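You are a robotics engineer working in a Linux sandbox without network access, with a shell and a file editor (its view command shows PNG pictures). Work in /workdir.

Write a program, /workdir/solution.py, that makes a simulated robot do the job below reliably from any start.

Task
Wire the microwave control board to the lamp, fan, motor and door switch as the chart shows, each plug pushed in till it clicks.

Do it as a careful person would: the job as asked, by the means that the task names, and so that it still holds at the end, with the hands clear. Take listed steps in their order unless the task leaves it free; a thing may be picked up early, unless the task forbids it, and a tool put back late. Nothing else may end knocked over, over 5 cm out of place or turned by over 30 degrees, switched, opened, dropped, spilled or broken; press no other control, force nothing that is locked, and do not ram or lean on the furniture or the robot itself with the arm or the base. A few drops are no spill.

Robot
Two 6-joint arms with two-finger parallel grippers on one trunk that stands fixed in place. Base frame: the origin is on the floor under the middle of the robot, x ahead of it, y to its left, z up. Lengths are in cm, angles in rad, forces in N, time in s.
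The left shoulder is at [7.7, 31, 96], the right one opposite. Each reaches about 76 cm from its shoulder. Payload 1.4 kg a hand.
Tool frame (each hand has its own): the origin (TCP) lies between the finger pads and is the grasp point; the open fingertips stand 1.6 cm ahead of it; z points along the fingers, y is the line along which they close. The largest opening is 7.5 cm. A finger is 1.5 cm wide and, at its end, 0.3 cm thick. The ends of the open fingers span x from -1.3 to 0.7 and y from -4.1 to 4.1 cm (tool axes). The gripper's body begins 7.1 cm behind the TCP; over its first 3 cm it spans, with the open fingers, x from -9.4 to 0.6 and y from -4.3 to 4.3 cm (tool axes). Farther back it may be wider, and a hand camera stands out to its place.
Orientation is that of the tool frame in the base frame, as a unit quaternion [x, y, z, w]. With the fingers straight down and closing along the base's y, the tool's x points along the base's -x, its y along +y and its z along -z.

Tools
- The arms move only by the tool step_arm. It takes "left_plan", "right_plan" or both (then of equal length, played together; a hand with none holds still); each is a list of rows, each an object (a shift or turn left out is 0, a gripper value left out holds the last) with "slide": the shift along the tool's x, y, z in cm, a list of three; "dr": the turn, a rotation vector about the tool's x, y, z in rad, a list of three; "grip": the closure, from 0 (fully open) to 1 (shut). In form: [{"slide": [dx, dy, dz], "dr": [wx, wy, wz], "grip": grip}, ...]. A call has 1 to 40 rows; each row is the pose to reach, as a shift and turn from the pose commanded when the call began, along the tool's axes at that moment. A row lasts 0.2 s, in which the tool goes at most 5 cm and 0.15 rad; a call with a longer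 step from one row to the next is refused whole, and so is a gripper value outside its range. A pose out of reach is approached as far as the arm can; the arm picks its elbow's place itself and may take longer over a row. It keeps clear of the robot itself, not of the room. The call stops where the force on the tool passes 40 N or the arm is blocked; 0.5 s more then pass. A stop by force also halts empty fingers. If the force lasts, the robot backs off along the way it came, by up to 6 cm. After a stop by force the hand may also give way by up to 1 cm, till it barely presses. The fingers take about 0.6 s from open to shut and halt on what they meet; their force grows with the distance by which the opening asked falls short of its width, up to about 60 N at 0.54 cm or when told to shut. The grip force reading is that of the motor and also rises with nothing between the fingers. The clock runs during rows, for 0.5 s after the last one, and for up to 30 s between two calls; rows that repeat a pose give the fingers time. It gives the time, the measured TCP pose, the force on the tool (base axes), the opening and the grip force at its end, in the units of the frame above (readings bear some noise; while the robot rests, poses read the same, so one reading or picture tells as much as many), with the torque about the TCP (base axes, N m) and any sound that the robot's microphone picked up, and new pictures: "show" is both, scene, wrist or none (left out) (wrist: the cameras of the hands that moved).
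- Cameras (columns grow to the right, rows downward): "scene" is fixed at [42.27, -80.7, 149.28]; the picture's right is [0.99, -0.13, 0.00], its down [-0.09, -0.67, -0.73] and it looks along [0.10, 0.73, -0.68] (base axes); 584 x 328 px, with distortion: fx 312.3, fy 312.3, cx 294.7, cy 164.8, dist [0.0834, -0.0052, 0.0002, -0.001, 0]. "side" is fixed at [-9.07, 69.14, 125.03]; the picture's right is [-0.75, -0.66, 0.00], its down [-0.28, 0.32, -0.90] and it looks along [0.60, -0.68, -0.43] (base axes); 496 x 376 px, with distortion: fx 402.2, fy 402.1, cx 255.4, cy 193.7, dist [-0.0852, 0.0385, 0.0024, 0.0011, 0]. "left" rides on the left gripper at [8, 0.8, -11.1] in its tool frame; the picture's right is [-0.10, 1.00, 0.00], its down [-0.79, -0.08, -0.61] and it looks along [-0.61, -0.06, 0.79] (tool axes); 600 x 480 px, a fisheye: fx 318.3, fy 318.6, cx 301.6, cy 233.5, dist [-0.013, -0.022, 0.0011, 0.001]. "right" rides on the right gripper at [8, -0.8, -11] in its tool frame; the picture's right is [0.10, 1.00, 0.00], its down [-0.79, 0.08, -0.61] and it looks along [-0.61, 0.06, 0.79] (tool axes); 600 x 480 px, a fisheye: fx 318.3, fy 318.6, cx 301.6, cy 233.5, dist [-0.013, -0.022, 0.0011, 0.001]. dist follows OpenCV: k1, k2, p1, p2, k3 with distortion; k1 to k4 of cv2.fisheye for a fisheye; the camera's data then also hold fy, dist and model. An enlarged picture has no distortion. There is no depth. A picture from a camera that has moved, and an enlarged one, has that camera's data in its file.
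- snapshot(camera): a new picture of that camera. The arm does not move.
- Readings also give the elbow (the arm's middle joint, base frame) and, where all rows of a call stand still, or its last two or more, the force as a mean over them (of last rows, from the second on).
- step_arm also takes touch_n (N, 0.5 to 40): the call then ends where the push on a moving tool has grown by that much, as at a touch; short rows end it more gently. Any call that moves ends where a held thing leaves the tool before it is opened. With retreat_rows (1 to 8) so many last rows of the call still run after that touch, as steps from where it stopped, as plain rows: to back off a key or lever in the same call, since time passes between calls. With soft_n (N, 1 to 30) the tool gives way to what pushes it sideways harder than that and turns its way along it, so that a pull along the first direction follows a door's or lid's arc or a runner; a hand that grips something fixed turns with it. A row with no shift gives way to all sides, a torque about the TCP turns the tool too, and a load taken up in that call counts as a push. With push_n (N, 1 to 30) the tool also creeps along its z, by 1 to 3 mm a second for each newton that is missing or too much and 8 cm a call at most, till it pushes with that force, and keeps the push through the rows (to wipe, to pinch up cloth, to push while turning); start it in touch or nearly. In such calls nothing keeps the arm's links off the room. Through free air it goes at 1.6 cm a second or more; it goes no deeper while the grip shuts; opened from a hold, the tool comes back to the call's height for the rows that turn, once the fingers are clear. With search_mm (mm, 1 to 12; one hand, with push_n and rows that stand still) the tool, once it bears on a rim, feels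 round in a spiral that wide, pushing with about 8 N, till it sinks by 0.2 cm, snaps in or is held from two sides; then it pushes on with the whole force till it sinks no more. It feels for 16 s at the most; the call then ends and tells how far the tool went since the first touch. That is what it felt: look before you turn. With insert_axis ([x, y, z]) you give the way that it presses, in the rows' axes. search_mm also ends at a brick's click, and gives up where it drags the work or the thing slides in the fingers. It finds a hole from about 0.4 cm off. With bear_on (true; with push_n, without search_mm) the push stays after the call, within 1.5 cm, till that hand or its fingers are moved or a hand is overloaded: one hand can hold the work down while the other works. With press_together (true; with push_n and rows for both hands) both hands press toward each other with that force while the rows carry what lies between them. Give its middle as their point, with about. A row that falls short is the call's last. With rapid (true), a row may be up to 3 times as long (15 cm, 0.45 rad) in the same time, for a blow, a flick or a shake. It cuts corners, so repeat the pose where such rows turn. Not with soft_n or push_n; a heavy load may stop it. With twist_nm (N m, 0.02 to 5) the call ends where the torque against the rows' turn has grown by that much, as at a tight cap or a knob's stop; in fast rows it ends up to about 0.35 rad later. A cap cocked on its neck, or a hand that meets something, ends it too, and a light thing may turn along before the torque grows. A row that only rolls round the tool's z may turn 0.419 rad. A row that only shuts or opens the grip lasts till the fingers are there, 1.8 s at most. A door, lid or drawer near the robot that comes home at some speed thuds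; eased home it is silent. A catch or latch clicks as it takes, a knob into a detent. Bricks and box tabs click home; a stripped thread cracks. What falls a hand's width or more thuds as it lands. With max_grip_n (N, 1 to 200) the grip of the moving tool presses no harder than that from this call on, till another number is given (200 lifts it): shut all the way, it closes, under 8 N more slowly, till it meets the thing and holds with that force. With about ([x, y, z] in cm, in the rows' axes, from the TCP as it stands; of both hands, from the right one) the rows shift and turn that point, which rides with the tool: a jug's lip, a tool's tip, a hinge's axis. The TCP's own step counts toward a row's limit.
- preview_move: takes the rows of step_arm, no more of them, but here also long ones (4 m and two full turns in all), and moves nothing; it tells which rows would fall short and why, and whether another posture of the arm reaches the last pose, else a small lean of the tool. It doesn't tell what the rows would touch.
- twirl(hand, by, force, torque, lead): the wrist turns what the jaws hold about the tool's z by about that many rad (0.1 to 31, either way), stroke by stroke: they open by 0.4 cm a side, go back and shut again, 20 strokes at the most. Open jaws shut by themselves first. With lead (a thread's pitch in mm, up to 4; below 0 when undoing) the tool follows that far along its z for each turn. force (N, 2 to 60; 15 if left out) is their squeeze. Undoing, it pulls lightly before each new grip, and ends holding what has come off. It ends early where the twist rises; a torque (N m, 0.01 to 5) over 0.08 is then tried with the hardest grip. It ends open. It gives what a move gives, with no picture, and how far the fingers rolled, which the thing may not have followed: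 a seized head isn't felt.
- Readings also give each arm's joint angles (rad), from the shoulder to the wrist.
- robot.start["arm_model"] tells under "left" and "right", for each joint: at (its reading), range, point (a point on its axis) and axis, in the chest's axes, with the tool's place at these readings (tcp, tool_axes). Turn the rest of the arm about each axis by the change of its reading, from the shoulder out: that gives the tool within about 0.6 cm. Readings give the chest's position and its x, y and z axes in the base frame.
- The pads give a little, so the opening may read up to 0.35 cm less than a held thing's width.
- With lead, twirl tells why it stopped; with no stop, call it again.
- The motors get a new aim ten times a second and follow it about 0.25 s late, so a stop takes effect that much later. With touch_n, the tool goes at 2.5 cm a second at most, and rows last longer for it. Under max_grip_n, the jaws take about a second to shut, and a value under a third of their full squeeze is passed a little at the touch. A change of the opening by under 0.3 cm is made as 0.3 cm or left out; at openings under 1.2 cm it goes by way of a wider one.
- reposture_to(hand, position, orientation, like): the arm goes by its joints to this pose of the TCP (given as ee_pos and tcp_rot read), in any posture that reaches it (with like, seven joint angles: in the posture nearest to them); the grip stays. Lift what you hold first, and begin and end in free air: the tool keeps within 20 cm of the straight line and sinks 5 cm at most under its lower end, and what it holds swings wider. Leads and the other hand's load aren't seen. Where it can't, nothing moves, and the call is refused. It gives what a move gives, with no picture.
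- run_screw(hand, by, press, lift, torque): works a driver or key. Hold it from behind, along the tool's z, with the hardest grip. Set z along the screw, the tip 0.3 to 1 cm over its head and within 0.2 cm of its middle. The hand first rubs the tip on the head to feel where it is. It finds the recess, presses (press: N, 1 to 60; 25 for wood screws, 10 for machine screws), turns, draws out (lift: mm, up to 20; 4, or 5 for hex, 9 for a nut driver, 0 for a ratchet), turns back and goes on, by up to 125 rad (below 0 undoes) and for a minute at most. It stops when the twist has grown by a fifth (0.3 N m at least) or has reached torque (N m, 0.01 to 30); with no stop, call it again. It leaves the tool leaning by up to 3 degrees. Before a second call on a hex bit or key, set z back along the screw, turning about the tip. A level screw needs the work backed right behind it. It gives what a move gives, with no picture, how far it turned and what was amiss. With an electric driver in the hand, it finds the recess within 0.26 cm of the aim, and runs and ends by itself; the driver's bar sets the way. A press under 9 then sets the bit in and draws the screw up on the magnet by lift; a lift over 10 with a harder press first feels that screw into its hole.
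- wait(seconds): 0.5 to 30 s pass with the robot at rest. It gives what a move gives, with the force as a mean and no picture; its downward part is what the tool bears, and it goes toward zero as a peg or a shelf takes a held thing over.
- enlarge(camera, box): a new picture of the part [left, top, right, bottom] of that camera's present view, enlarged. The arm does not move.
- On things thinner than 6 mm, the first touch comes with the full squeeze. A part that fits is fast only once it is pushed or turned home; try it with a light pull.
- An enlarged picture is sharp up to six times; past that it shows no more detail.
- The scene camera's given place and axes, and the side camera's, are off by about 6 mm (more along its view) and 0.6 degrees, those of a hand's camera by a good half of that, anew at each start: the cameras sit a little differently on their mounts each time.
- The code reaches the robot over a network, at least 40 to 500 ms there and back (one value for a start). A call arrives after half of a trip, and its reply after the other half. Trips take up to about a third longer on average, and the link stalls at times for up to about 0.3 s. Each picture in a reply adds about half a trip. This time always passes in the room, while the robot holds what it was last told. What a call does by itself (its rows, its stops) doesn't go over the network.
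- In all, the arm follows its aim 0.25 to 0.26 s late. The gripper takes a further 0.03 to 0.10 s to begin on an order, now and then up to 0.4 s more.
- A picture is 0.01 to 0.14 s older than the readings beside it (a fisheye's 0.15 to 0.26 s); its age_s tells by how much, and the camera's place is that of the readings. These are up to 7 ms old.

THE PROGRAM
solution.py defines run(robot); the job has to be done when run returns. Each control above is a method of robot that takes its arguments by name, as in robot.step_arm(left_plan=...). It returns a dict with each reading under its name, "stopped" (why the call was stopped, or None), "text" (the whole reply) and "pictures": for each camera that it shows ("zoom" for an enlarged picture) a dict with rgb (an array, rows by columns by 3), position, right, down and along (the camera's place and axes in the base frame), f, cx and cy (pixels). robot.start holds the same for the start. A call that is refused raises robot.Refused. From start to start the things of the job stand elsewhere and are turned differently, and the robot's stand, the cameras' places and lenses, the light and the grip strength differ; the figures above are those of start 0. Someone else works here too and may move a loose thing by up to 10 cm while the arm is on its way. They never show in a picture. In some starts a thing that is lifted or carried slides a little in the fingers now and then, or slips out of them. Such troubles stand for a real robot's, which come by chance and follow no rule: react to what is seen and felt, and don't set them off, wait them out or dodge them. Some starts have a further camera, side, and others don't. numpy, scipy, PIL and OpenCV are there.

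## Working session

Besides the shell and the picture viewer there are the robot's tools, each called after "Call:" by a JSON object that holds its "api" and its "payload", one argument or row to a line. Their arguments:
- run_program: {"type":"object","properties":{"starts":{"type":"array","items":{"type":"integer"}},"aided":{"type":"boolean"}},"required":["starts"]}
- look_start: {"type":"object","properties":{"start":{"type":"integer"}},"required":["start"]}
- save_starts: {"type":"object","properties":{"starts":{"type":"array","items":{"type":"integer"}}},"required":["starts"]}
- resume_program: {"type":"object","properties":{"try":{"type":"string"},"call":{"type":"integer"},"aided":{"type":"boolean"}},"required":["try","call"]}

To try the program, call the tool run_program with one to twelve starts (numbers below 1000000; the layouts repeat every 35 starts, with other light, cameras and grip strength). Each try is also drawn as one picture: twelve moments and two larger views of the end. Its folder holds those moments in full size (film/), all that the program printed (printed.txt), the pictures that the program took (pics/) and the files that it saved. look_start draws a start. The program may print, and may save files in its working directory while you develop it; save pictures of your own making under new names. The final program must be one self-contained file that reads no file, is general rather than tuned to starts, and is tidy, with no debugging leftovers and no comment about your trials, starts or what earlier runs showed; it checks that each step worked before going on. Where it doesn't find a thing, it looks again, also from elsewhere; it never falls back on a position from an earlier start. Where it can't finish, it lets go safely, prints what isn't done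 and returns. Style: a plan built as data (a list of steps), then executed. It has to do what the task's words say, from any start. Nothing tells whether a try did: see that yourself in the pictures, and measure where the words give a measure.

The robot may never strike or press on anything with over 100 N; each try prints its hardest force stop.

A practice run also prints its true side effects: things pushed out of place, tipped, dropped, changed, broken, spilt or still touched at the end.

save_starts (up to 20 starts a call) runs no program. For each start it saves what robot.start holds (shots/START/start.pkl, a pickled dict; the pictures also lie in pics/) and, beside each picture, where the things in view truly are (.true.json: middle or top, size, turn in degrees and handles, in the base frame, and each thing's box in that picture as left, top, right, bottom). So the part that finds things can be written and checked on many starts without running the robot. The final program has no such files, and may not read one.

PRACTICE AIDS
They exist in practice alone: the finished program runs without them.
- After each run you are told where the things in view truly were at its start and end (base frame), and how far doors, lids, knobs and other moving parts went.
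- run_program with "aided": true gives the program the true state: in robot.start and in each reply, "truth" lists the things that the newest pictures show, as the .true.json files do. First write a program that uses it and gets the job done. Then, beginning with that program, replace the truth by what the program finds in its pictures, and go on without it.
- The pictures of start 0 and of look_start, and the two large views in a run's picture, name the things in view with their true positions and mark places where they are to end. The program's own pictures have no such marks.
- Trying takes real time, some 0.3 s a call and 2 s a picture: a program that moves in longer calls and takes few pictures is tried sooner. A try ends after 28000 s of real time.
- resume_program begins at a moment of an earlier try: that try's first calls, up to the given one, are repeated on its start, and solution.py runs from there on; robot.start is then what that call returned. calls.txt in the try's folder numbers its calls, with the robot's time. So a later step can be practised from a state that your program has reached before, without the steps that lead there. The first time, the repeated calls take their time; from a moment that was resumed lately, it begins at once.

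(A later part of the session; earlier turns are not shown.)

```bash
cd /workdir && cat src/b_hand.py && cat src/d_plan.py
```

```text
# ---------------------------------------------------------------- the arms

JOINTS = [0, 1, 3, 4, 5, 6]                                    # the six joints among the seven readings
SLACK = np.array([5.5, 20, 11, 12, 9, 8]) / 1000               # how far friction lets each joint trail its aim
STIFFNESS = np.array([80, 75, 75, 15, 12.5, 15]) * 100.0       # N cm per rad
WEIGHTS = np.array([1, 1, 1, 20, 20, 20.0])                    # how a miss in turn counts against one in place
DOWN = turn(y=np.pi)                                           # fingers down, closing along y
OPEN = 7.5


class Trouble(Exception):
    """A step did not work out."""


def facing(x, y, z, yaw=0.0, pitch=0.0):
    """A tool pose with the fingers down, tilted forward by pitch and turned by yaw."""
    return level(x, y, z, yaw) @ turn(y=-pitch) @ DOWN


class Arm:
    """One arm, led by its joints so that their friction and give can be allowed for."""

    def __init__(self, robot, side):
        self.robot, self.side, self.sign = robot, side, 1 if side == "left" else -1
        model, chest = robot.start["arm_model"][side], np.array([0, 0, robot.start["chest position"][2]])
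        self.zero, self.limits = np.array(model["at"])[JOINTS], np.array(model["range"])[JOINTS]
        self.points, self.axes = np.array(model["point"])[JOINTS] + chest, unit(np.array(model["axis"])[JOINTS])
        self.tool = pose(Rotation.from_matrix(np.array(model["tool_axes"]).T).as_matrix(), model["tcp"] + chest)
        self.tilt, self.rise = np.zeros(3), 0.0                # how the hand truly lies against its readings
        self.aim, self.clicks = self.zero.copy(), 0
        self.read(robot.start)

    def read(self, reply):
        self.reply = reply
        self.clicks += bool(re.search(r"heard:.*(snap|click)", reply["text"]))
        self.width = reply[self.side + "_width"]
        self.force = np.array(reply.get(self.side + "_mean force", reply[self.side + "_contact_force"]))
        q = np.array(reply[self.side + "_joint angles"])[JOINTS]
        T, J = self.forward(q)
        self.reading = pose(T[:3, :3], reply[self.side + "_ee_pos"])
        self.q = q + self.joint_step(J, self.reading, T, 3.0)
        return reply

    def forward(self, q):
        """The tool's pose at these joint angles, and its Jacobian."""
        R, t, axes, points = np.eye(3), np.zeros(3), [], []
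        for axis, point, Ri in zip(self.axes, self.points, rot(self.axes * (q - self.zero)[:, None])):
            axes.append(R @ axis)
            points.append(R @ point + t)
            R, t = R @ Ri, t + R @ (point - Ri @ point)
        T = pose(R, t) @ self.tool
        return T, np.vstack([np.cross(axes, T[:3, 3] - points).T, np.transpose(axes)])

    @staticmethod
    def joint_step(J, goal, T, damping):
        miss, J = np.r_[goal[:3, 3] - T[:3, 3], rotvec(goal[:3, :3] @ T[:3, :3].T)] * WEIGHTS, J * WEIGHTS[:, None]
        return np.linalg.solve(J.T @ J + damping * np.eye(6), J.T @ miss)

    def corrected(self, T, way=1):
        """The true pose for a reading (way 1), or the reading for a true pose (way -1)."""
        azimuth = np.arctan2(T[1, 3] - self.points[0, 1], T[0, 3] - self.points[0, 0])
        return pose(rot(rot([0, 0, azimuth]) @ self.tilt * way) @ T[:3, :3], T[:3, 3] + [0, 0, self.rise * way])

    @property
    def pose(self):
        return self.corrected(self.reading)

    def solve(self, T, q=None, margin=0.03, bend=0.55):
        """The joint angles that come nearest to a tool pose, that far inside the joints' ranges and with the elbow
        that much bent, and by how much they miss it."""
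        goal = self.corrected(T, -1)
        if q is None:
            azimuth = np.arctan2(T[1, 3] - self.points[0, 1], T[0, 3] - self.points[0, 0])
            roll = (azimuth - np.arctan2(-T[0, 1], T[1, 1]) + np.pi) % (2 * np.pi) - np.pi
            q = np.array([azimuth, 0.7, 1.3, 0.8, np.pi / 2, roll])
        low, high = self.limits[:, 0] + margin, self.limits[:, 1] - margin
        low[2] = bend
        for _ in range(20):
            q = np.clip(q, low, high)
            now, J = self.forward(q)
            step = self.joint_step(J, goal, now, 0.2)
            step = self.joint_step(J * ~((q <= low) & (step < 0) | (q >= high) & (step > 0)), goal, now, 0.2)
            if np.abs(step).max() < 1e-5:
                break
            q = q + step * min(1.0, 0.4 / np.abs(step).max())
        return np.clip(q, low, high), norm(untwist(inv(now) @ goal) * WEIGHTS)

    def reaches(self, T):
        """Whether the arm takes that pose with ease."""
        return norm(T[:3, 3] - self.points[0]) < 76 and self.solve(T, margin=0.1, bend=0.85)[1] < 0.05

    def nearest(self, T, q):
        """The joint angles for a pose, or for one close to it where it is just out of reach."""
        q, miss = self.solve(T, q)
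        if miss > 8:
            raise Trouble(f"the {self.side} arm can't reach there")
        return q

    def play(self, aims, width=None):
        """Send joint aims as rows, cut to the rows' limits, with the fingers going to that opening. Gives why the
        arm was stopped, if it was."""
        rows, grip = [], {} if width is None else dict(grip=1 - width / OPEN)
        for aim in aims:
            last = rows[-1] if rows else self.aim
            step = untwist(inv(self.forward(last)[0]) @ self.forward(aim)[0])
            count = int(max(norm(step[:3]) / 4.5, norm(step[3:]) / 0.135)) + 1
            rows += [last + (aim - last) * (i + 1) / count for i in range(count)]
        for first in range(0, len(rows), 40):
            origin, part = inv(self.forward(self.aim)[0]), rows[first:first + 40]
            steps = [untwist(origin @ self.forward(aim)[0]).tolist() for aim in part]
            plan = [dict(slide=s[:3], dr=s[3:], **grip) for s in steps]
            stopped = self.read(self.robot.step_arm(**{self.side + "_plan": plan}))["stopped"]
            self.aim = part[-1]
            if stopped:
                self.anchor()
                return stopped
        return None

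    def anchor(self):
        """Aim the motors afresh at where the arm is. Rows count from their aim, which a stop or a detour changes."""
        self.aim, T = self.q.copy(), self.forward(self.q)[0]
        self.read(self.robot.reposture_to(hand=self.side, position=T[:3, 3].tolist(), like=np.insert(self.q, 2, 0).tolist(),
                                          orientation=Rotation.from_matrix(T[:3, :3]).as_quat().tolist()))

    def route(self, goals, stride=3.0):
        """The joint angles along straight ways through the goals."""
        way, last = [self.q], self.pose
        for goal in goals:
            step = untwist(inv(last) @ goal)
            count = int(max(norm(step[:3]) / stride, norm(step[3:]) / (0.04 * stride))) + 1
            for i in range(count):
                way.append(self.nearest(blend(last, goal, (i + 1) / count), way[-1]))
            last = goal
        return way

    def follow(self, way, width=None):
        """Go along joint angles, with each aim ahead by its joint's slack, easing into the last one."""
        way = [*way[:-1], *(way[-1] + (way[-2] - way[-1]) * share for share in (0.4, 0.1, 0))]
        aims, lead, last = [], self.aim - self.q, way[0]
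        for q in way[1:]:
            moving = np.abs(q - last) > 0.0012
            lead, last = np.where(moving, SLACK * np.sign(q - last), lead), np.where(moving, q, last)
            aims.append(q + lead)
        return self.play(aims + aims[-1:] * 2, width)

    def move(self, *goals, stride=3.0, width=None, free=False):
        """Go straight through the goals. A move through free air also shows whether the aims are still known."""
        way = self.route(goals, stride)
        stopped = self.follow(way, width)
        if stopped:
            raise Trouble(f"the {self.side} arm {stopped}")
        if free and (np.abs(self.q - way[-1]) > 0.012 + SLACK).any():
            log('  resync', (1000 * (self.q - way[-1])).round()) #D
            self.anchor()

    def settle(self, goal, within=0.07, loose=(0, 0, 0), tries=5):
        """Go to a pose and nudge the joints until the readings agree with it, less so along the loose direction.
        Shoulder and elbow move in jerks, so the last bit is left to the other joints."""
        self.move(goal, stride=1.5)
        weigh = np.diag([1, 1, 1, 2.0, 2.0, 2.0])
        weigh[:3, :3] -= 0.7 * np.outer(loose, loose)
        for _ in range(tries):
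            now, J = self.pose, weigh @ self.forward(self.q)[1]
            miss = weigh @ np.r_[goal[:3, 3] - now[:3, 3], rotvec(goal[:3, :3] @ now[:3, :3].T)]
            if norm(miss) < within:
                break
            for used in ([0, 3, 4, 5], [0, 1, 3, 4, 5], [0, 1, 2, 3, 4, 5]):
                step = np.zeros(6)
                step[used] = np.linalg.solve(J[:, used].T @ J[:, used] + 0.05 * np.eye(len(used)), J[:, used].T @ miss)
                if norm(miss - J @ step) < 0.8 * within:
                    break
            way, lead = np.sign(step), self.aim - self.q
            lead = way * np.maximum(0.7 * SLACK + np.abs(step), way * lead + np.minimum(np.abs(step), 0.004))
            self.play([np.where(np.abs(step) * norm(J, axis=0) > 0.25 * within, self.q + lead, self.aim)])
        self.nudges = _ #D

    def push(self, q, forces):
        """Aim so far off the joint angles q that the soft joints press with each of these forces in turn."""
        leads = np.array(forces) @ self.forward(q)[1][:3] / STIFFNESS
        self.play(q + leads + 0.8 * np.clip(1.5 * leads, -SLACK, SLACK))

    def haul(self, goals):
        """Take a heavy load through the goals, aiming as far beyond each as the soft joints fall short of it, and let
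        it down at the last."""
        lead = np.zeros(3)
        for goal in goals[:-1]:
            for _ in range(5):
                if self.play(np.linspace(self.aim, self.nearest(shift(*lead) @ goal, self.aim), 5)[1:]):
                    raise Trouble("the load doesn't follow")
                miss = goal[:3, 3] - self.pose[:3, 3]
                log('  haul', lead, show(inv(goal) @ self.pose)[3:], miss, self.force, self.width) #D
                lead = np.clip(lead + 0.9 * miss, -5, 5)
                if norm(miss) < 0.8:
                    break
        self.play(np.linspace(self.aim, self.nearest(goals[-1], self.aim), 9)[1:])

    def relax(self):
        """Ease off whatever force the arm exerts."""
        self.play(np.linspace(self.aim, self.q, 4)[1:])

    def grip(self, width):
        self.play([self.aim] * 3, width)


class Hand(Arm):
    """An arm with its camera."""

    def __init__(self, robot, side):
        super().__init__(robot, side)
        self.view = View(robot.start["pictures"][side])
        self.mount = inv(self.reading) @ self.view.given

    @property
    def camera(self):
        return self.pose @ self.mount

    @property
    def hidden(self):
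        return behind_gripper(self.mount, self.width)

    def look(self):
        self.view = View(self.robot.snapshot(camera=self.side)["pictures"][self.side])
        return self.view

    def zoom(self, points, least=100):
        """An enlarged picture that holds these points (base frame)."""
        uv = self.view.project(apply(inv(self.camera), points))
        half = min(max(least, *np.ptp(uv, axis=0)) / 2, 200)
        middle = np.clip((uv.min(axis=0) + uv.max(axis=0)) / 2, half, self.view.size - half)
        box = np.r_[middle - half, middle + half].round().astype(int).tolist()
        return View(self.robot.enlarge(camera=self.side, box=box)["pictures"]["zoom"], self.view.grey)

    def learn(self, T, height, tilt=1.0):
        """Correct the readings by a thing at T in the camera that is known to lie level at that height."""
        azimuth = np.arctan2(self.reading[1, 3] - self.points[0, 1], self.reading[0, 3] - self.points[0, 0])
        self.tilt = self.tilt + tilt * rot([0, 0, -azimuth]) @ np.cross((self.camera @ T)[:3, 2], [0, 0, 1])
        self.rise += height - (self.camera @ T)[2, 3]
        return upright(self.camera @ T)

    def calibrate(self):
        """Find where the camera truly sits on the hand from the two open fingertips, seen against the bench."""
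        tips = np.array([[0.62, side * (self.width / 2 + 0.13), 1.6] for side in (-1, 1)])
        view = self.zoom(apply(self.pose, np.r_[tips + [0, -0.8, 0], tips + [0, 0.8, 0]]))
        rays = []
        for u, v in view.project(apply(inv(self.mount), tips)).astype(int):
            top, left = max(v - 55, 0), max(u - 45, 0)
            patch = view.tone[top:v + 55, left:u + 45]
            low, high = np.percentile(patch[..., 0], (3, 60))
            dark = (patch[..., 0] < (low + high) / 2) & (norm(patch[..., 1:], axis=2) < 0.25)
            _, labels, stats, _ = cv2.connectedComponentsWithStats(dark.astype(np.uint8))
            if high - low < 0.15 or len(stats) < 2:
                return False
            rows, columns = np.nonzero(labels == 1 + stats[1:, cv2.CC_STAT_AREA].argmax())
            rays.append(view.ray([left + columns[rows <= rows.min() + 4].mean(), top + rows.min()]))
        rays = np.array(rays) @ self.mount[:3, :3].T
        across = [np.eye(3) - np.outer(ray, ray) for ray in rays]
        eye = np.linalg.solve(sum(across), sum(A @ tip for A, tip in zip(across, tips)))
        log(self.side, 'mount', self.mount[:3, 3], eye) #D
        if norm(eye - self.mount[:3, 3]) > 1.3:
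            return False
        self.mount[:3, 3] = eye
        return True


# ---------------------------------------------------------------- the plan

# Each harness on the chart, with the socket of its part and its socket on the board.
CHART = dict(yellow=(0, 3), blue=(1, 4), red=(6, 2), green=(7, 5))
SURVEY = [(name, dict(side=side)) for side in ("right", "left") for name in ("prepare", "untangle")]


def wiring_plan(job):
    """The steps that wire the board and then go over the sockets, again if anything had to be touched. The side whose
    hand has the longer way goes first, while the bench in front of the rig is free, and on each side the nearer harness."""
    first = "right" if job.rig[1, 3] > 0 else "left"
    found = {colour: job.found.get(colour, ("left" if CHART[colour][0] < 4 else "right", 99)) for colour in CHART}
    steps = []
    for colour in sorted(CHART, key=lambda colour: (found[colour][0] != first, found[colour][1])):
        plugs = [dict(colour=colour, socket=socket, side=found[colour][0]) for socket in CHART[colour]]
        steps += [("bring", plugs[0]), ("connect", plugs[0]), ("connect", plugs[1])]
    connections = [step for step in steps if step[0] == "connect"]
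    return steps + 3 * sorted(connections, key=lambda step: step[1]["socket"], reverse=first == "left")


def execute(job, steps):
    for name, arguments in steps:
        try:
            getattr(job, name)(**arguments)
        except job.faults as fault:
            print("not done:", fault)


def run(robot):
    job = Wiring(robot)
    execute(job, SURVEY)
    if job.rig is None:
        print("not done: the rig wasn't found, so nothing is wired")
    else:
        execute(job, wiring_plan(job))
    execute(job, [("park", {})])
```

```bash
cd /workdir && sed -n 1,430p src/c_job.py
```

```text
# ---------------------------------------------------------------- looking

LYING = TABLE + 0.655                              # height of the middle of a plug on the bench
HOME = 0.75                                        # how deep a plug's nose goes into its socket


def around(plug, margin=0.0):
    """The corners of a box round a plug."""
    return apply(plug, block((-2.9 - margin, 2.3 + margin), both(1.5 + margin), both(1)))


class Bench:
    """What the hand at work has seen of the rig and the harnesses."""

    def __init__(self, robot):
        self.hands = {side: Hand(robot, side) for side in ("left", "right")}
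        self.hand = None                           # the hand at work
        self.rig = None
        self.colour = None                         # of the harness being worked on
        self.held = None                           # the pose of its plug in the tool frame
        self.skin = 0                              # how that plug looked when its pose was last known well
        self.filled = {}                           # the colour of the plug that stands in each socket
        self.spots, self.leads = {}, {}            # by colour: where loose plugs lie, and points along the lead

    def mouth(self, socket):
        """The pose of a plug whose nose just touches that socket."""
        return self.rig @ shift(FACE - TIP, SOCKETS[socket], HOLE)

    def hidden(self, X):
        """Which points in the camera's frame lie behind the gripper, the held plug or one in a socket."""
        plugs = [inv(self.hand.camera) @ self.mouth(socket) @ shift(HOME) for socket in self.filled]
        plugs += [] if self.held is None else [inv(self.hand.mount) @ self.held]
        return np.any([self.hand.hidden(X), *(PLUG_HULL.covers(T, X) for T in plugs)], axis=0)

    def in_the_open(self, places):
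        """Which places are on the bench, with nothing known between them and the camera."""
        back = inv(self.hand.camera)
        X = apply(back, places)
        return ((places[:, 0] > 26) & (places[:, 0] < 82) & (np.abs(places[:, 1]) < 66)
                & ~self.hidden(X) & ~RIG.covers(back @ self.rig, X))

    def see_rig(self):
        """Take a picture and find the rig in it afresh. Tells whether it was seen."""
        hand, T, merit = self.hand, None, 0.0
        view = hand.look()
        if self.rig is not None:
            T = best_pose(RIG, view, [inv(hand.camera) @ self.rig], 0.08, self.hidden)[0]
            T, merit = fit([(RIG, view)], T, (2, 2, 2, 0.1, 0.1, 0.1), self.hidden, reaches=(7, 5, 4, 3, 2))
        first = merit #D
        found = find_rig(view, hand.camera, self.hidden) if merit < 0.5 else (T, merit)
        if found[1] > merit + 0.08:
            T, merit = found
        unmoved = merit and self.rig is not None and norm(untwist(inv(self.rig) @ hand.camera @ T) * WEIGHTS) < 3
        if merit < (0.33 if unmoved else 0.45) or (hand.camera @ T)[2, 2] < 0.98:
            log('  no rig', round(first, 2), round(merit, 2)) #D
            return False
        self.rig = hand.learn(T, TABLE)
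        log('  rig', flat(self.rig), round(first, 2), round(merit, 2), np.degrees(hand.tilt[:2]), round(hand.rise, 2)) #D
        return True

    def places_of(self, view, colour, z=TABLE + 0.2):
        """Where at that height the pixels of that colour lie. In a wide picture a lead is thin, and so pale."""
        v, u = np.nonzero(view.mask(colour, 0.5 if view.lens is None else 0.27))
        return on_plane(self.hand.camera, view.ray(np.c_[u, v][::1 + len(u) // 8000]), z)

    def see_bench(self):
        """Take a picture and find the rig, the loose plugs and the leads in it."""
        self.see_rig()
        for colour in COLOURS:
            spots = np.reshape(thick_spots(self.hand.view, self.hand.camera, colour, LYING), (-1, 3))
            places = thinned(self.places_of(self.hand.view, colour), 0.5)
            self.spots[colour], self.leads[colour] = spots[self.in_the_open(spots)], places[self.in_the_open(places)]

    def ends(self, colour):
        """Where the plugs of a loose harness lie."""
        spots = self.spots[colour][:2]
        return spots[norm(spots - spots[:1], axis=1) < 25]

    def loose_lead(self, colour):
        """The points of a harness that are seen to hang together with its loose plugs."""
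        return self.leads[colour][trace(self.leads[colour], self.ends(colour)) < LEAD]

    def lost_at_rig(self, colour):
        """Whether the lead of a loose harness is not seen whole, but ends at the rig's outline."""
        back, lead, plugs = inv(self.hand.camera), self.loose_lead(colour), self.ends(colour)
        along = trace(lead[cdist(lead, plugs).min(axis=1, initial=99) > 2.5], plugs[:1], 1.3)
        steps = 0.7 * np.r_[np.eye(3)[:2], -np.eye(3)[:2]]
        return (along[along < LEAD].max(initial=0) < 0.7 * LEAD
                and any(RIG.covers(back @ self.rig, apply(back, lead + step)).any() for step in steps))

    def draped(self, colour):
        """The stretches of a lead that lie on top of the rig's near end, as from stretches_from. Their height isn't
        seen, so they are given low."""
        if not self.lost_at_rig(colour):
            return []
        top = self.rig @ shift(FACE + 1.5, self.hand.sign * SOCKETS[0], 4.8)
        places = self.places_of(self.hand.zoom(apply(top, block(both(4), both(6), both(0)))), colour, top[2, 3])
        return [(shift(z=-1.2) @ T, LEAD / 2, 2.2) for T in thin_stretches(places)
                if (np.abs(inv(top) @ T)[:2, 3] < (2.5, 5)).all()]

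    def pinned(self, colour):
        """Whether a loose harness runs under the rig."""
        return self.lost_at_rig(colour) and len(self.draped(colour)) < 2

    def lies_in(self, colour, rig):
        """Whether a loose harness lies in the place of the rig at that pose, or behind it."""
        x, y, _ = apply(inv(rig), self.loose_lead(colour)).T
        return ((x > FACE - 1) & (np.abs(y) < END + 1)).sum() > 2

    def uppermost(self, colours, near):
        """Of two loose harnesses that cross, the upper one; of two that don't, the one whose lead lies that near the
        other's plug. None if all lie apart."""
        leads = {colour: self.loose_lead(colour) for colour in colours}
        for a, b in combinations(colours, 2):
            at_plug = {a: gap(leads[a], self.ends(b)), b: gap(leads[b], self.ends(a))}
            if gap(leads[a], leads[b]) < 0.7 or min(at_plug.values()) < near:
                spans = cdist(leads[a], leads[b]).min(axis=1)
                view = self.hand.zoom(leads[a][spans < spans.min() + 3])
                fine = {colour: thinned(self.places_of(view, colour), 0.12) for colour in (a, b)}
                under = {a: passes_under(fine[a], fine[b]), b: passes_under(fine[b], fine[a])}
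                log('  entangled', under, at_plug) #D
                return min((a, b), key=lambda colour: (under[colour], at_plug[colour]))
        return None

    def stretches_from(self, ends):
        """Poses along the harness's lead that head for the nearest of these ends, with how far along the lead each
        lies from it and how much room the other leads and the rest of this one leave there. None lies near an end
        that is plugged in."""
        lead, stretches = self.leads[self.colour], []
        along, free = trace(lead, ends), trace(lead, [anchor[:3, 3] for anchor in self.anchors()], 1.3) > 11
        for T in thin_stretches(self.places_of(self.hand.view, self.colour)):
            if gap(T[:3, 3], lead[(along < LEAD) & free]) < 0.5:
                behind, here, ahead = along[cdist(apply(T, np.outer((-1, 0, 1), (1, 0, 0))), lead).argmin(axis=1)]
                room = gap(T[:3, 3], np.r_[self.other_leads(), lead[np.abs(along - here) > 4]])
                stretches.append((T @ turn(z=np.pi * (ahead > behind)), here, room))
        return stretches

    def anchors(self):
        """The mouths of the sockets that the harness is plugged into."""
        return [self.mouth(socket) for socket, colour in self.filled.items() if colour == self.colour]

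    def other_leads(self):
        """Points on the bench where the other harnesses lie, or over which they hang from their sockets."""
        return np.concatenate([self.tails() * (1, 1, 0) + (0, 0, TABLE),
                               *(points for colour, points in self.leads.items() if colour != self.colour)])

    def tails(self):
        """Points along the plugs that are in and the start of their leads."""
        return np.reshape([apply(self.mouth(socket), (-x, 0, -x * x / 40)) for socket in self.filled for x in range(7)], (-1, 3))

    def crowding(self, plug):
        """Whether something lies where the fingers would close on a plug, and whether another lead runs over it."""
        back, points = inv(self.hand.camera), np.concatenate(list(self.leads.values()))
        x, y, _ = apply(inv(upright(plug)), points[~PLUG_HULL.covers(back @ plug, apply(back, points))]).T
        beside = (np.abs(x + 0.4) < 1.6) & (np.abs(np.abs(y) - 1.6) < 0.6)
        x, y, _ = apply(inv(upright(plug)), self.other_leads()).T
        return beside.sum() > 2, ((np.abs(x - 0.3) < 2) & (np.abs(y) < 0.5)).sum() > 1

    def see_plugs(self):
        """The poses of the harness's plugs that lie on the bench in the newest picture."""
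        hand, plugs = self.hand, []
        for spot in self.spots[self.colour][:4]:
            view = hand.zoom(around(level(*spot)))
            T, merit = find_plug(view, hand.camera, self.colour, spot, hand.hidden)
            log('  spot', spot, round(merit, 2), show(hand.camera @ T) if merit else '') #D
            if merit > 0.5:
                plug = pose((hand.camera @ T)[:3, :3], on_plane(hand.camera, unit(T[:3, 3]), LYING))
                if all(apart(plug, other) > 1.2 for other in plugs):
                    plugs.append(plug)
            if len(plugs) == 2 - len(self.anchors()):
                break
        return plugs

    def see_plug(self, view, plug, sway, spread):
        """Fit a plug near that pose in an enlarged picture. Gives its pose in the camera and the fit's merit."""
        hand, model = self.hand, PLUGS[self.colour]
        T = best_pose(model, view, [inv(hand.camera) @ plug], sway, hand.hidden, 8)[0]
        return fit([(model, view)], T, spread, hand.hidden)

    def see_held(self, view):
        """Find how the plug lies in the fingers: as before, unless the picture clearly shows otherwise."""
        hand, before = self.hand, self.skin
        T, self.skin = inv(hand.mount) @ self.held, plug_skin(view, inv(hand.mount) @ self.held)
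        self.merit = 'same' #D
        if np.sum(before * self.skin) > 0.85:
            return
        T, merit = fit([(PLUGS[self.colour], view)], T, [0.02] * 3 + [0.001] * 3, hand.hidden, reaches=(3, 2))
        guesses = [self.held @ shift(-0.85) @ turn(y=slope) @ shift(0.85) for slope in (0, 0.2, -0.2, 0.4, -0.4)]
        moved = max((self.see_plug(view, hand.pose @ guess, 0.04, (0.3, 0.3, 0.3, 0.02, 0.05, 0.02))
                     for guess in guesses[:1 if merit > 0.7 else 5]), key=lambda item: item[1])
        self.merit = f'{merit:.2f}/{moved[1]:.2f}' #D
        if moved[1] > merit + 0.12:
            T, merit = moved
        if merit < 0.6: dbg(view, [(PLUGS[self.colour], T)], 'plug', hand.hidden) #D
        if merit < 0.42 or hand.width < 1.0:
            raise Trouble("the plug is not well between the fingers")
        self.held, self.skin = hand.mount @ T, plug_skin(view, T) * (merit > 0.85)

    def zoom_socket(self, socket, plug):
        return self.hand.zoom(np.r_[around(plug), apply(self.mouth(socket), [[3, -2, 1], [3, 2, 1]])])

    def refine_rig(self, view):
        """Fit the rig to the newest wide picture and to an enlarged one together."""
        hand = self.hand
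        T, merit = fit([(RIG, hand.view), (RIG_CLOSE, view)], inv(hand.camera) @ self.rig, (2, 2, 2, 0.1, 0.1, 0.1),
                       self.hidden, reaches=(3, 2, 2))
        self.rig = hand.learn(T, TABLE)
        self.rig_merit = merit #D

    def nose(self, socket):
        """The held plug's nose against the middle of that socket's front: depth, aside and up, then its turn."""
        return untwist(shift(-TIP) @ inv(self.mouth(socket)) @ self.hand.pose @ self.held @ shift(TIP))

    def see_nose(self, socket, known=None):
        """See the held plug and the socket in one enlarged picture. Their range comes from a wide picture as well,
        or from knowing that one coordinate of the nose is zero: x when it touches, z when it is in the hole."""
        hand = self.hand
        if known is None and not self.see_rig():
            raise Trouble("the rig is out of sight")
        view = self.zoom_socket(socket, hand.pose @ self.held)
        self.see_held(view)
        if known is None:
            self.refine_rig(view)
            free, merit = self.nose(socket), self.rig_merit #D
        else:
            T = best_pose(RIG_CLOSE, view, [inv(hand.camera) @ self.rig], 0.04, self.hidden, 6)[0]
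            T, merit = fit([(RIG_CLOSE, view)], T, (0.3, 0.3, 0.3, 0.002, 0.002, 0.002), self.hidden)
            if merit < 0.4:
                return self.see_nose(socket)
            self.rig = hand.learn(T, TABLE)
            free = self.nose(socket) #D
            if abs(self.nose(socket)[known]) > 0.8:
                return self.see_nose(socket)
            ray = np.array([TIP, 0, 0]) - (inv(self.mouth(socket)) @ hand.camera)[:3, 3]
            self.rig = hand.learn(T @ shift(*ray * self.nose(socket)[known] / ray[known]), TABLE, 0)
        dbg(view, [(RIG_CLOSE, inv(hand.camera) @ self.rig), (PLUGS[self.colour], inv(hand.mount) @ self.held)], 'sock', self.hidden) #D
        log('  nose', known, show(twist(self.nose(socket))), round(free[0], 2), round(merit, 2), self.merit, 'held', show(hold(self.pitch) @ self.held)[[0, 2, 4]], truth(self, socket)) #D
        return self.nose(socket)

    def see_socket(self, socket):
        """How deep a plug of the harness stands in that socket: None if there is none, nan if it can't be told."""
        hand, plug = self.hand, self.mouth(socket) @ shift(HOME - 0.2)
        view = self.zoom_socket(socket, plug)
        body = np.stack(np.meshgrid(np.arange(-1.2, 0.5, 0.2), (-0.4, 0, 0.4), 0.6), axis=-1).reshape(-1, 3)
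        painted = sample(view.mask(self.colour), view.project(apply(inv(hand.camera) @ plug, body))[None]).mean()
        if painted < 0.4:
            log('  socket', socket, 'empty', round(painted, 2), truth(self, socket)) #D
            return None
        self.refine_rig(view)
        plug = self.mouth(socket) @ shift(HOME - 0.2)
        T, merit = self.see_plug(view, plug, 0.03, (0.3, 0.3, 0.3, 0.01, 0.01, 0.01))
        depth, aside, _ = apply(inv(self.mouth(socket)), on_plane(hand.camera, unit(T[:3, 3]), TABLE + HOLE))
        dbg(view, [(RIG_CLOSE, inv(hand.camera) @ self.rig), (PLUGS[self.colour], T)], 'seat', self.hidden) #D
        log('  socket', socket, round(depth, 2), round(aside, 2), 'painted', round(painted, 2), 'merit', round(merit, 2), round(self.rig_merit, 2), truth(self, socket)) #D
        return depth if merit > 0.35 and abs(aside) < 0.3 and depth < HOME + 0.35 else np.nan


# ---------------------------------------------------------------- handling

# Places for a hand on its own side, as (x, y, z, yaw, pitch).
PARK = (28, 45, 97, 0, 0)
RIG_LOOKOUTS = ((40, 12, 93, 0, 0.45), (42, 4, 98, 0, 0.35), (38, 20, 97, -0.3, 0.4), (36, 8, 90, 0, 0.5))
OVERVIEW = (37, 34, 105, 0, 0.28)
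LOOKOUTS = ((44, 34, 97, 0, 0.35), (36, 24, 95, 0, 0), (50, 44, 95, 0.1, 0.5), (38, 4, 95, 0, 0.1),
            (52, 24, 95, -0.1, 0.3), (36, 48, 95, 0, 0))

PITCHES = (0.44, 0.52, 0.6, 0.68)                  # forward tilts of the fingers, the best first
LOW, HIGH = TABLE + 2.8, TABLE + 6.3               # a plug is carried over loose plugs, or over those that are in
GAPE = 3.2                                         # the opening with which the fingers come down round a plug
FLAT = 1.3                                         # the opening reads more on a plug's width, less on its height
SWING = 0.29                                       # the turn that takes an end of the rig off a lead
PULSES = (25, 28, 31, 31, 34, 34, 37, 40)          # N


def hold(pitch):
    """The tool's pose in the frame of a plug, with the fingertips on the ribs of its body."""
    return shift(-0.85, 0, -0.3) @ turn(y=-pitch) @ DOWN @ shift(-0.65, 0, -1.6)


def seat(plug):
    """The frame in which to grip a plug: level, or tilted with it as far as the fingers can follow."""
    roll = (np.arctan2(plug[2, 1], plug[2, 2]) + np.pi / 2) % np.pi - np.pi / 2
    roll -= np.pi / 2 * np.sign(roll) * on_side(plug)
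    slope = np.clip(-np.arcsin(plug[2, 0]), -0.2, 0.5)
    return upright(plug) @ turn(y=slope * (abs(slope) > 0.1)) @ turn(x=roll * (abs(roll) > 0.1))


def on_side(plug):
    return abs(plug[2, 1]) > 1.2 * abs(plug[2, 2])


def pinch(pitch):
    """The tool's pose in the frame of a stretch of lead, with the fingertips on the bench."""
    return shift(0.85, 0, 0.1) @ hold(pitch)


def leash(span, height):
    """How far along the bench a lead of that span reaches from that height."""
    return np.sqrt(max(span ** 2 - height ** 2, 4))


def trailed(plug, way, span):
    """The track of a plug on the bench while its lead is drawn along a way at that span from it."""
    track = []
    for *top, z in way:
        plug = top + unit(plug - top) * min(norm(plug - top), leash(span, z - TABLE))
        track.append((*plug, LYING))
    return np.array(track)


def other_side(side):
    return "right" if side == "left" else "left"


def hand_balls(sign):
    """The fingers, the room between them, the gripper's body and the camera as balls (x, y, z, radius) in the tool frame."""
    finger = ((0.25, 0.15, 1.2, 0.4), (0, 0.3, 0, 0.6), (-1, 0.3, 0, 0.5), (-0.3, 0.7, -2.5, 1.1), (-3, 0.7, -2.5, 1),
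              (-1, 1.2, -5, 1.7), (-5, 1.2, -5, 1.7), (-1, 1, -9, 2.4), (-7, 1, -9, 2.4))
    return np.array([(x, side * (GAPE / 2 + y), z, r) for side in (-1, 1) for x, y, z, r in finger]
                    + [(0.25, 0, 1.2, 0.4), (-0.5, 0, -1, 1.2), (-2.5, 0, -2.5, 1.2), (8.8, 0.9 * sign, -12.1, 2.3),
                       (5, 0, -12.1, 1), (0, 0, -15, 4.5), (0, 0, -22, 4.5)])


class Wiring(Bench):
    """The steps of the job."""

    def __init__(self, robot):
        super().__init__(robot)
        self.faults = (Trouble, robot.Refused, ValueError, IndexError)
        self.found = {}                            # on which side each harness lay, and how hard it is to get at
        self.laid = []                             # where the plug in work was put down so far
        self.setbacks = 0                          # how many steps have failed in a row
        self.tried, self.clicked = set(), set()    # the sockets that a plug was set on, and those where it clicked
        self.checked = set()                       # those seen to be in order since anything was last touched

    def use(self, hand):
        if self.hand not in (None, hand):
            self.park()
        self.hand = hand

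    def go(self, x, y, z, yaw, pitch):
        """Take the open hand to a place on its own side, well above the bench."""
        hand = self.hand
        rise = [shift(z=86 - hand.pose[2, 3]) @ hand.pose] if hand.pose[2, 3] < 83 else []
        hand.move(*rise, facing(x, y * hand.sign, z, yaw * hand.sign, pitch), stride=4.0, width=OPEN, free=True)

    def park(self):
        self.go(*PARK)

    def prepare(self, side):
        """Calibrate a hand's camera on its fingertips and its readings on the rig."""
        self.use(self.hands[side])
        for y in (14, 24, 6):
            self.go(34, y, 85, 0, 0)
            self.hand.look()
            if self.hand.calibrate():
                break
        self.seek_rig()

    def seek_rig(self):
        for lookout in RIG_LOOKOUTS:
            self.go(*lookout)
            if self.see_rig():
                return
        raise Trouble(f"the {self.hand.side} hand doesn't find the rig")

    def overlook(self, side):
        """Look over the bench on that side. Gives the harnesses that lie loose there."""
        self.use(self.hands[side])
        if self.rig is None:
            self.seek_rig()
        self.go(*OVERVIEW)
        self.see_bench()
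        return [colour for colour in COLOURS
                if colour not in self.filled.values() and (self.spots[colour][:1, 1] * self.hand.sign > 0).any()]

    def remoteness(self, colour, spot):
        """How far a loose harness's farther plug lies behind a pose and beside it, taken together."""
        return np.abs(apply(inv(spot), self.ends(colour))[:, :2]).sum(axis=1).max()

    def handy(self, colour):
        """Whether the hand at work could take both plugs of a loose harness as they lie."""
        x, y, _ = self.ends(colour).mean(axis=0) - self.loose_lead(colour).mean(axis=0)
        plugs = [level(*spot, np.arctan2(y, x)) for spot in self.ends(colour)]
        return all(any(self.suits(self.hand, plug @ hold(pitch), plug) for pitch in PITCHES[:3]) for plug in plugs)

    def untangle(self, side):
        """Lay the harnesses on that side clear of each other and of the rig. If the rig stands on one, it is swung
        off for so long."""
        here, home, moved = self.overlook(side), self.rig, []
        pinned = any(self.pinned(colour) for colour in here)
        try:
            if pinned:
                self.turn_rig(side, heading(home) + self.hand.sign * SWING)
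                here = self.overlook(side)
            while len(moved) < 4:
                queue = [self.uppermost(here, 1.2 if moved else 2.2), *(c for c in here if pinned and self.lies_in(c, home))]
                self.colour = next((colour for colour in queue if colour and moved.count(colour) < 2), None)
                if self.colour is None:
                    break
                moved.append(self.colour)
                self.attempt(self.hoist, home, 10)
                here = self.overlook(side)
        finally:
            for colour in here:
                self.found[colour] = (side, self.remoteness(colour, home @ shift(FACE, self.hand.sign * END)) + 50 * self.lies_in(colour, home))
            log('  found', self.found, pinned) #D
            if pinned:
                self.turn_rig(side, heading(home))

    def bring(self, colour, socket, side):
        """Draw a harness near that lies out of the way or far from its first socket."""
        self.colour = colour
        for farthest in (40, 45):
            if colour not in self.overlook(side):
                return
            far = self.remoteness(colour, self.mouth(socket)) > farthest
            log('  remote', colour, round(self.remoteness(colour, self.mouth(socket)), 1), self.lies_in(colour, self.rig), self.handy(colour)) #D
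            if not far and not self.lies_in(colour, self.rig) and self.handy(colour):
                return
            self.attempt(self.hoist, self.rig, 4)

    def turn_rig(self, side, yaw):
        """Swing that end of the rig till it is seen to have that heading."""
        self.use(self.hands[side])
        for _ in range(4):
            self.attempt(self.swing, yaw)
            self.seek_rig()
```

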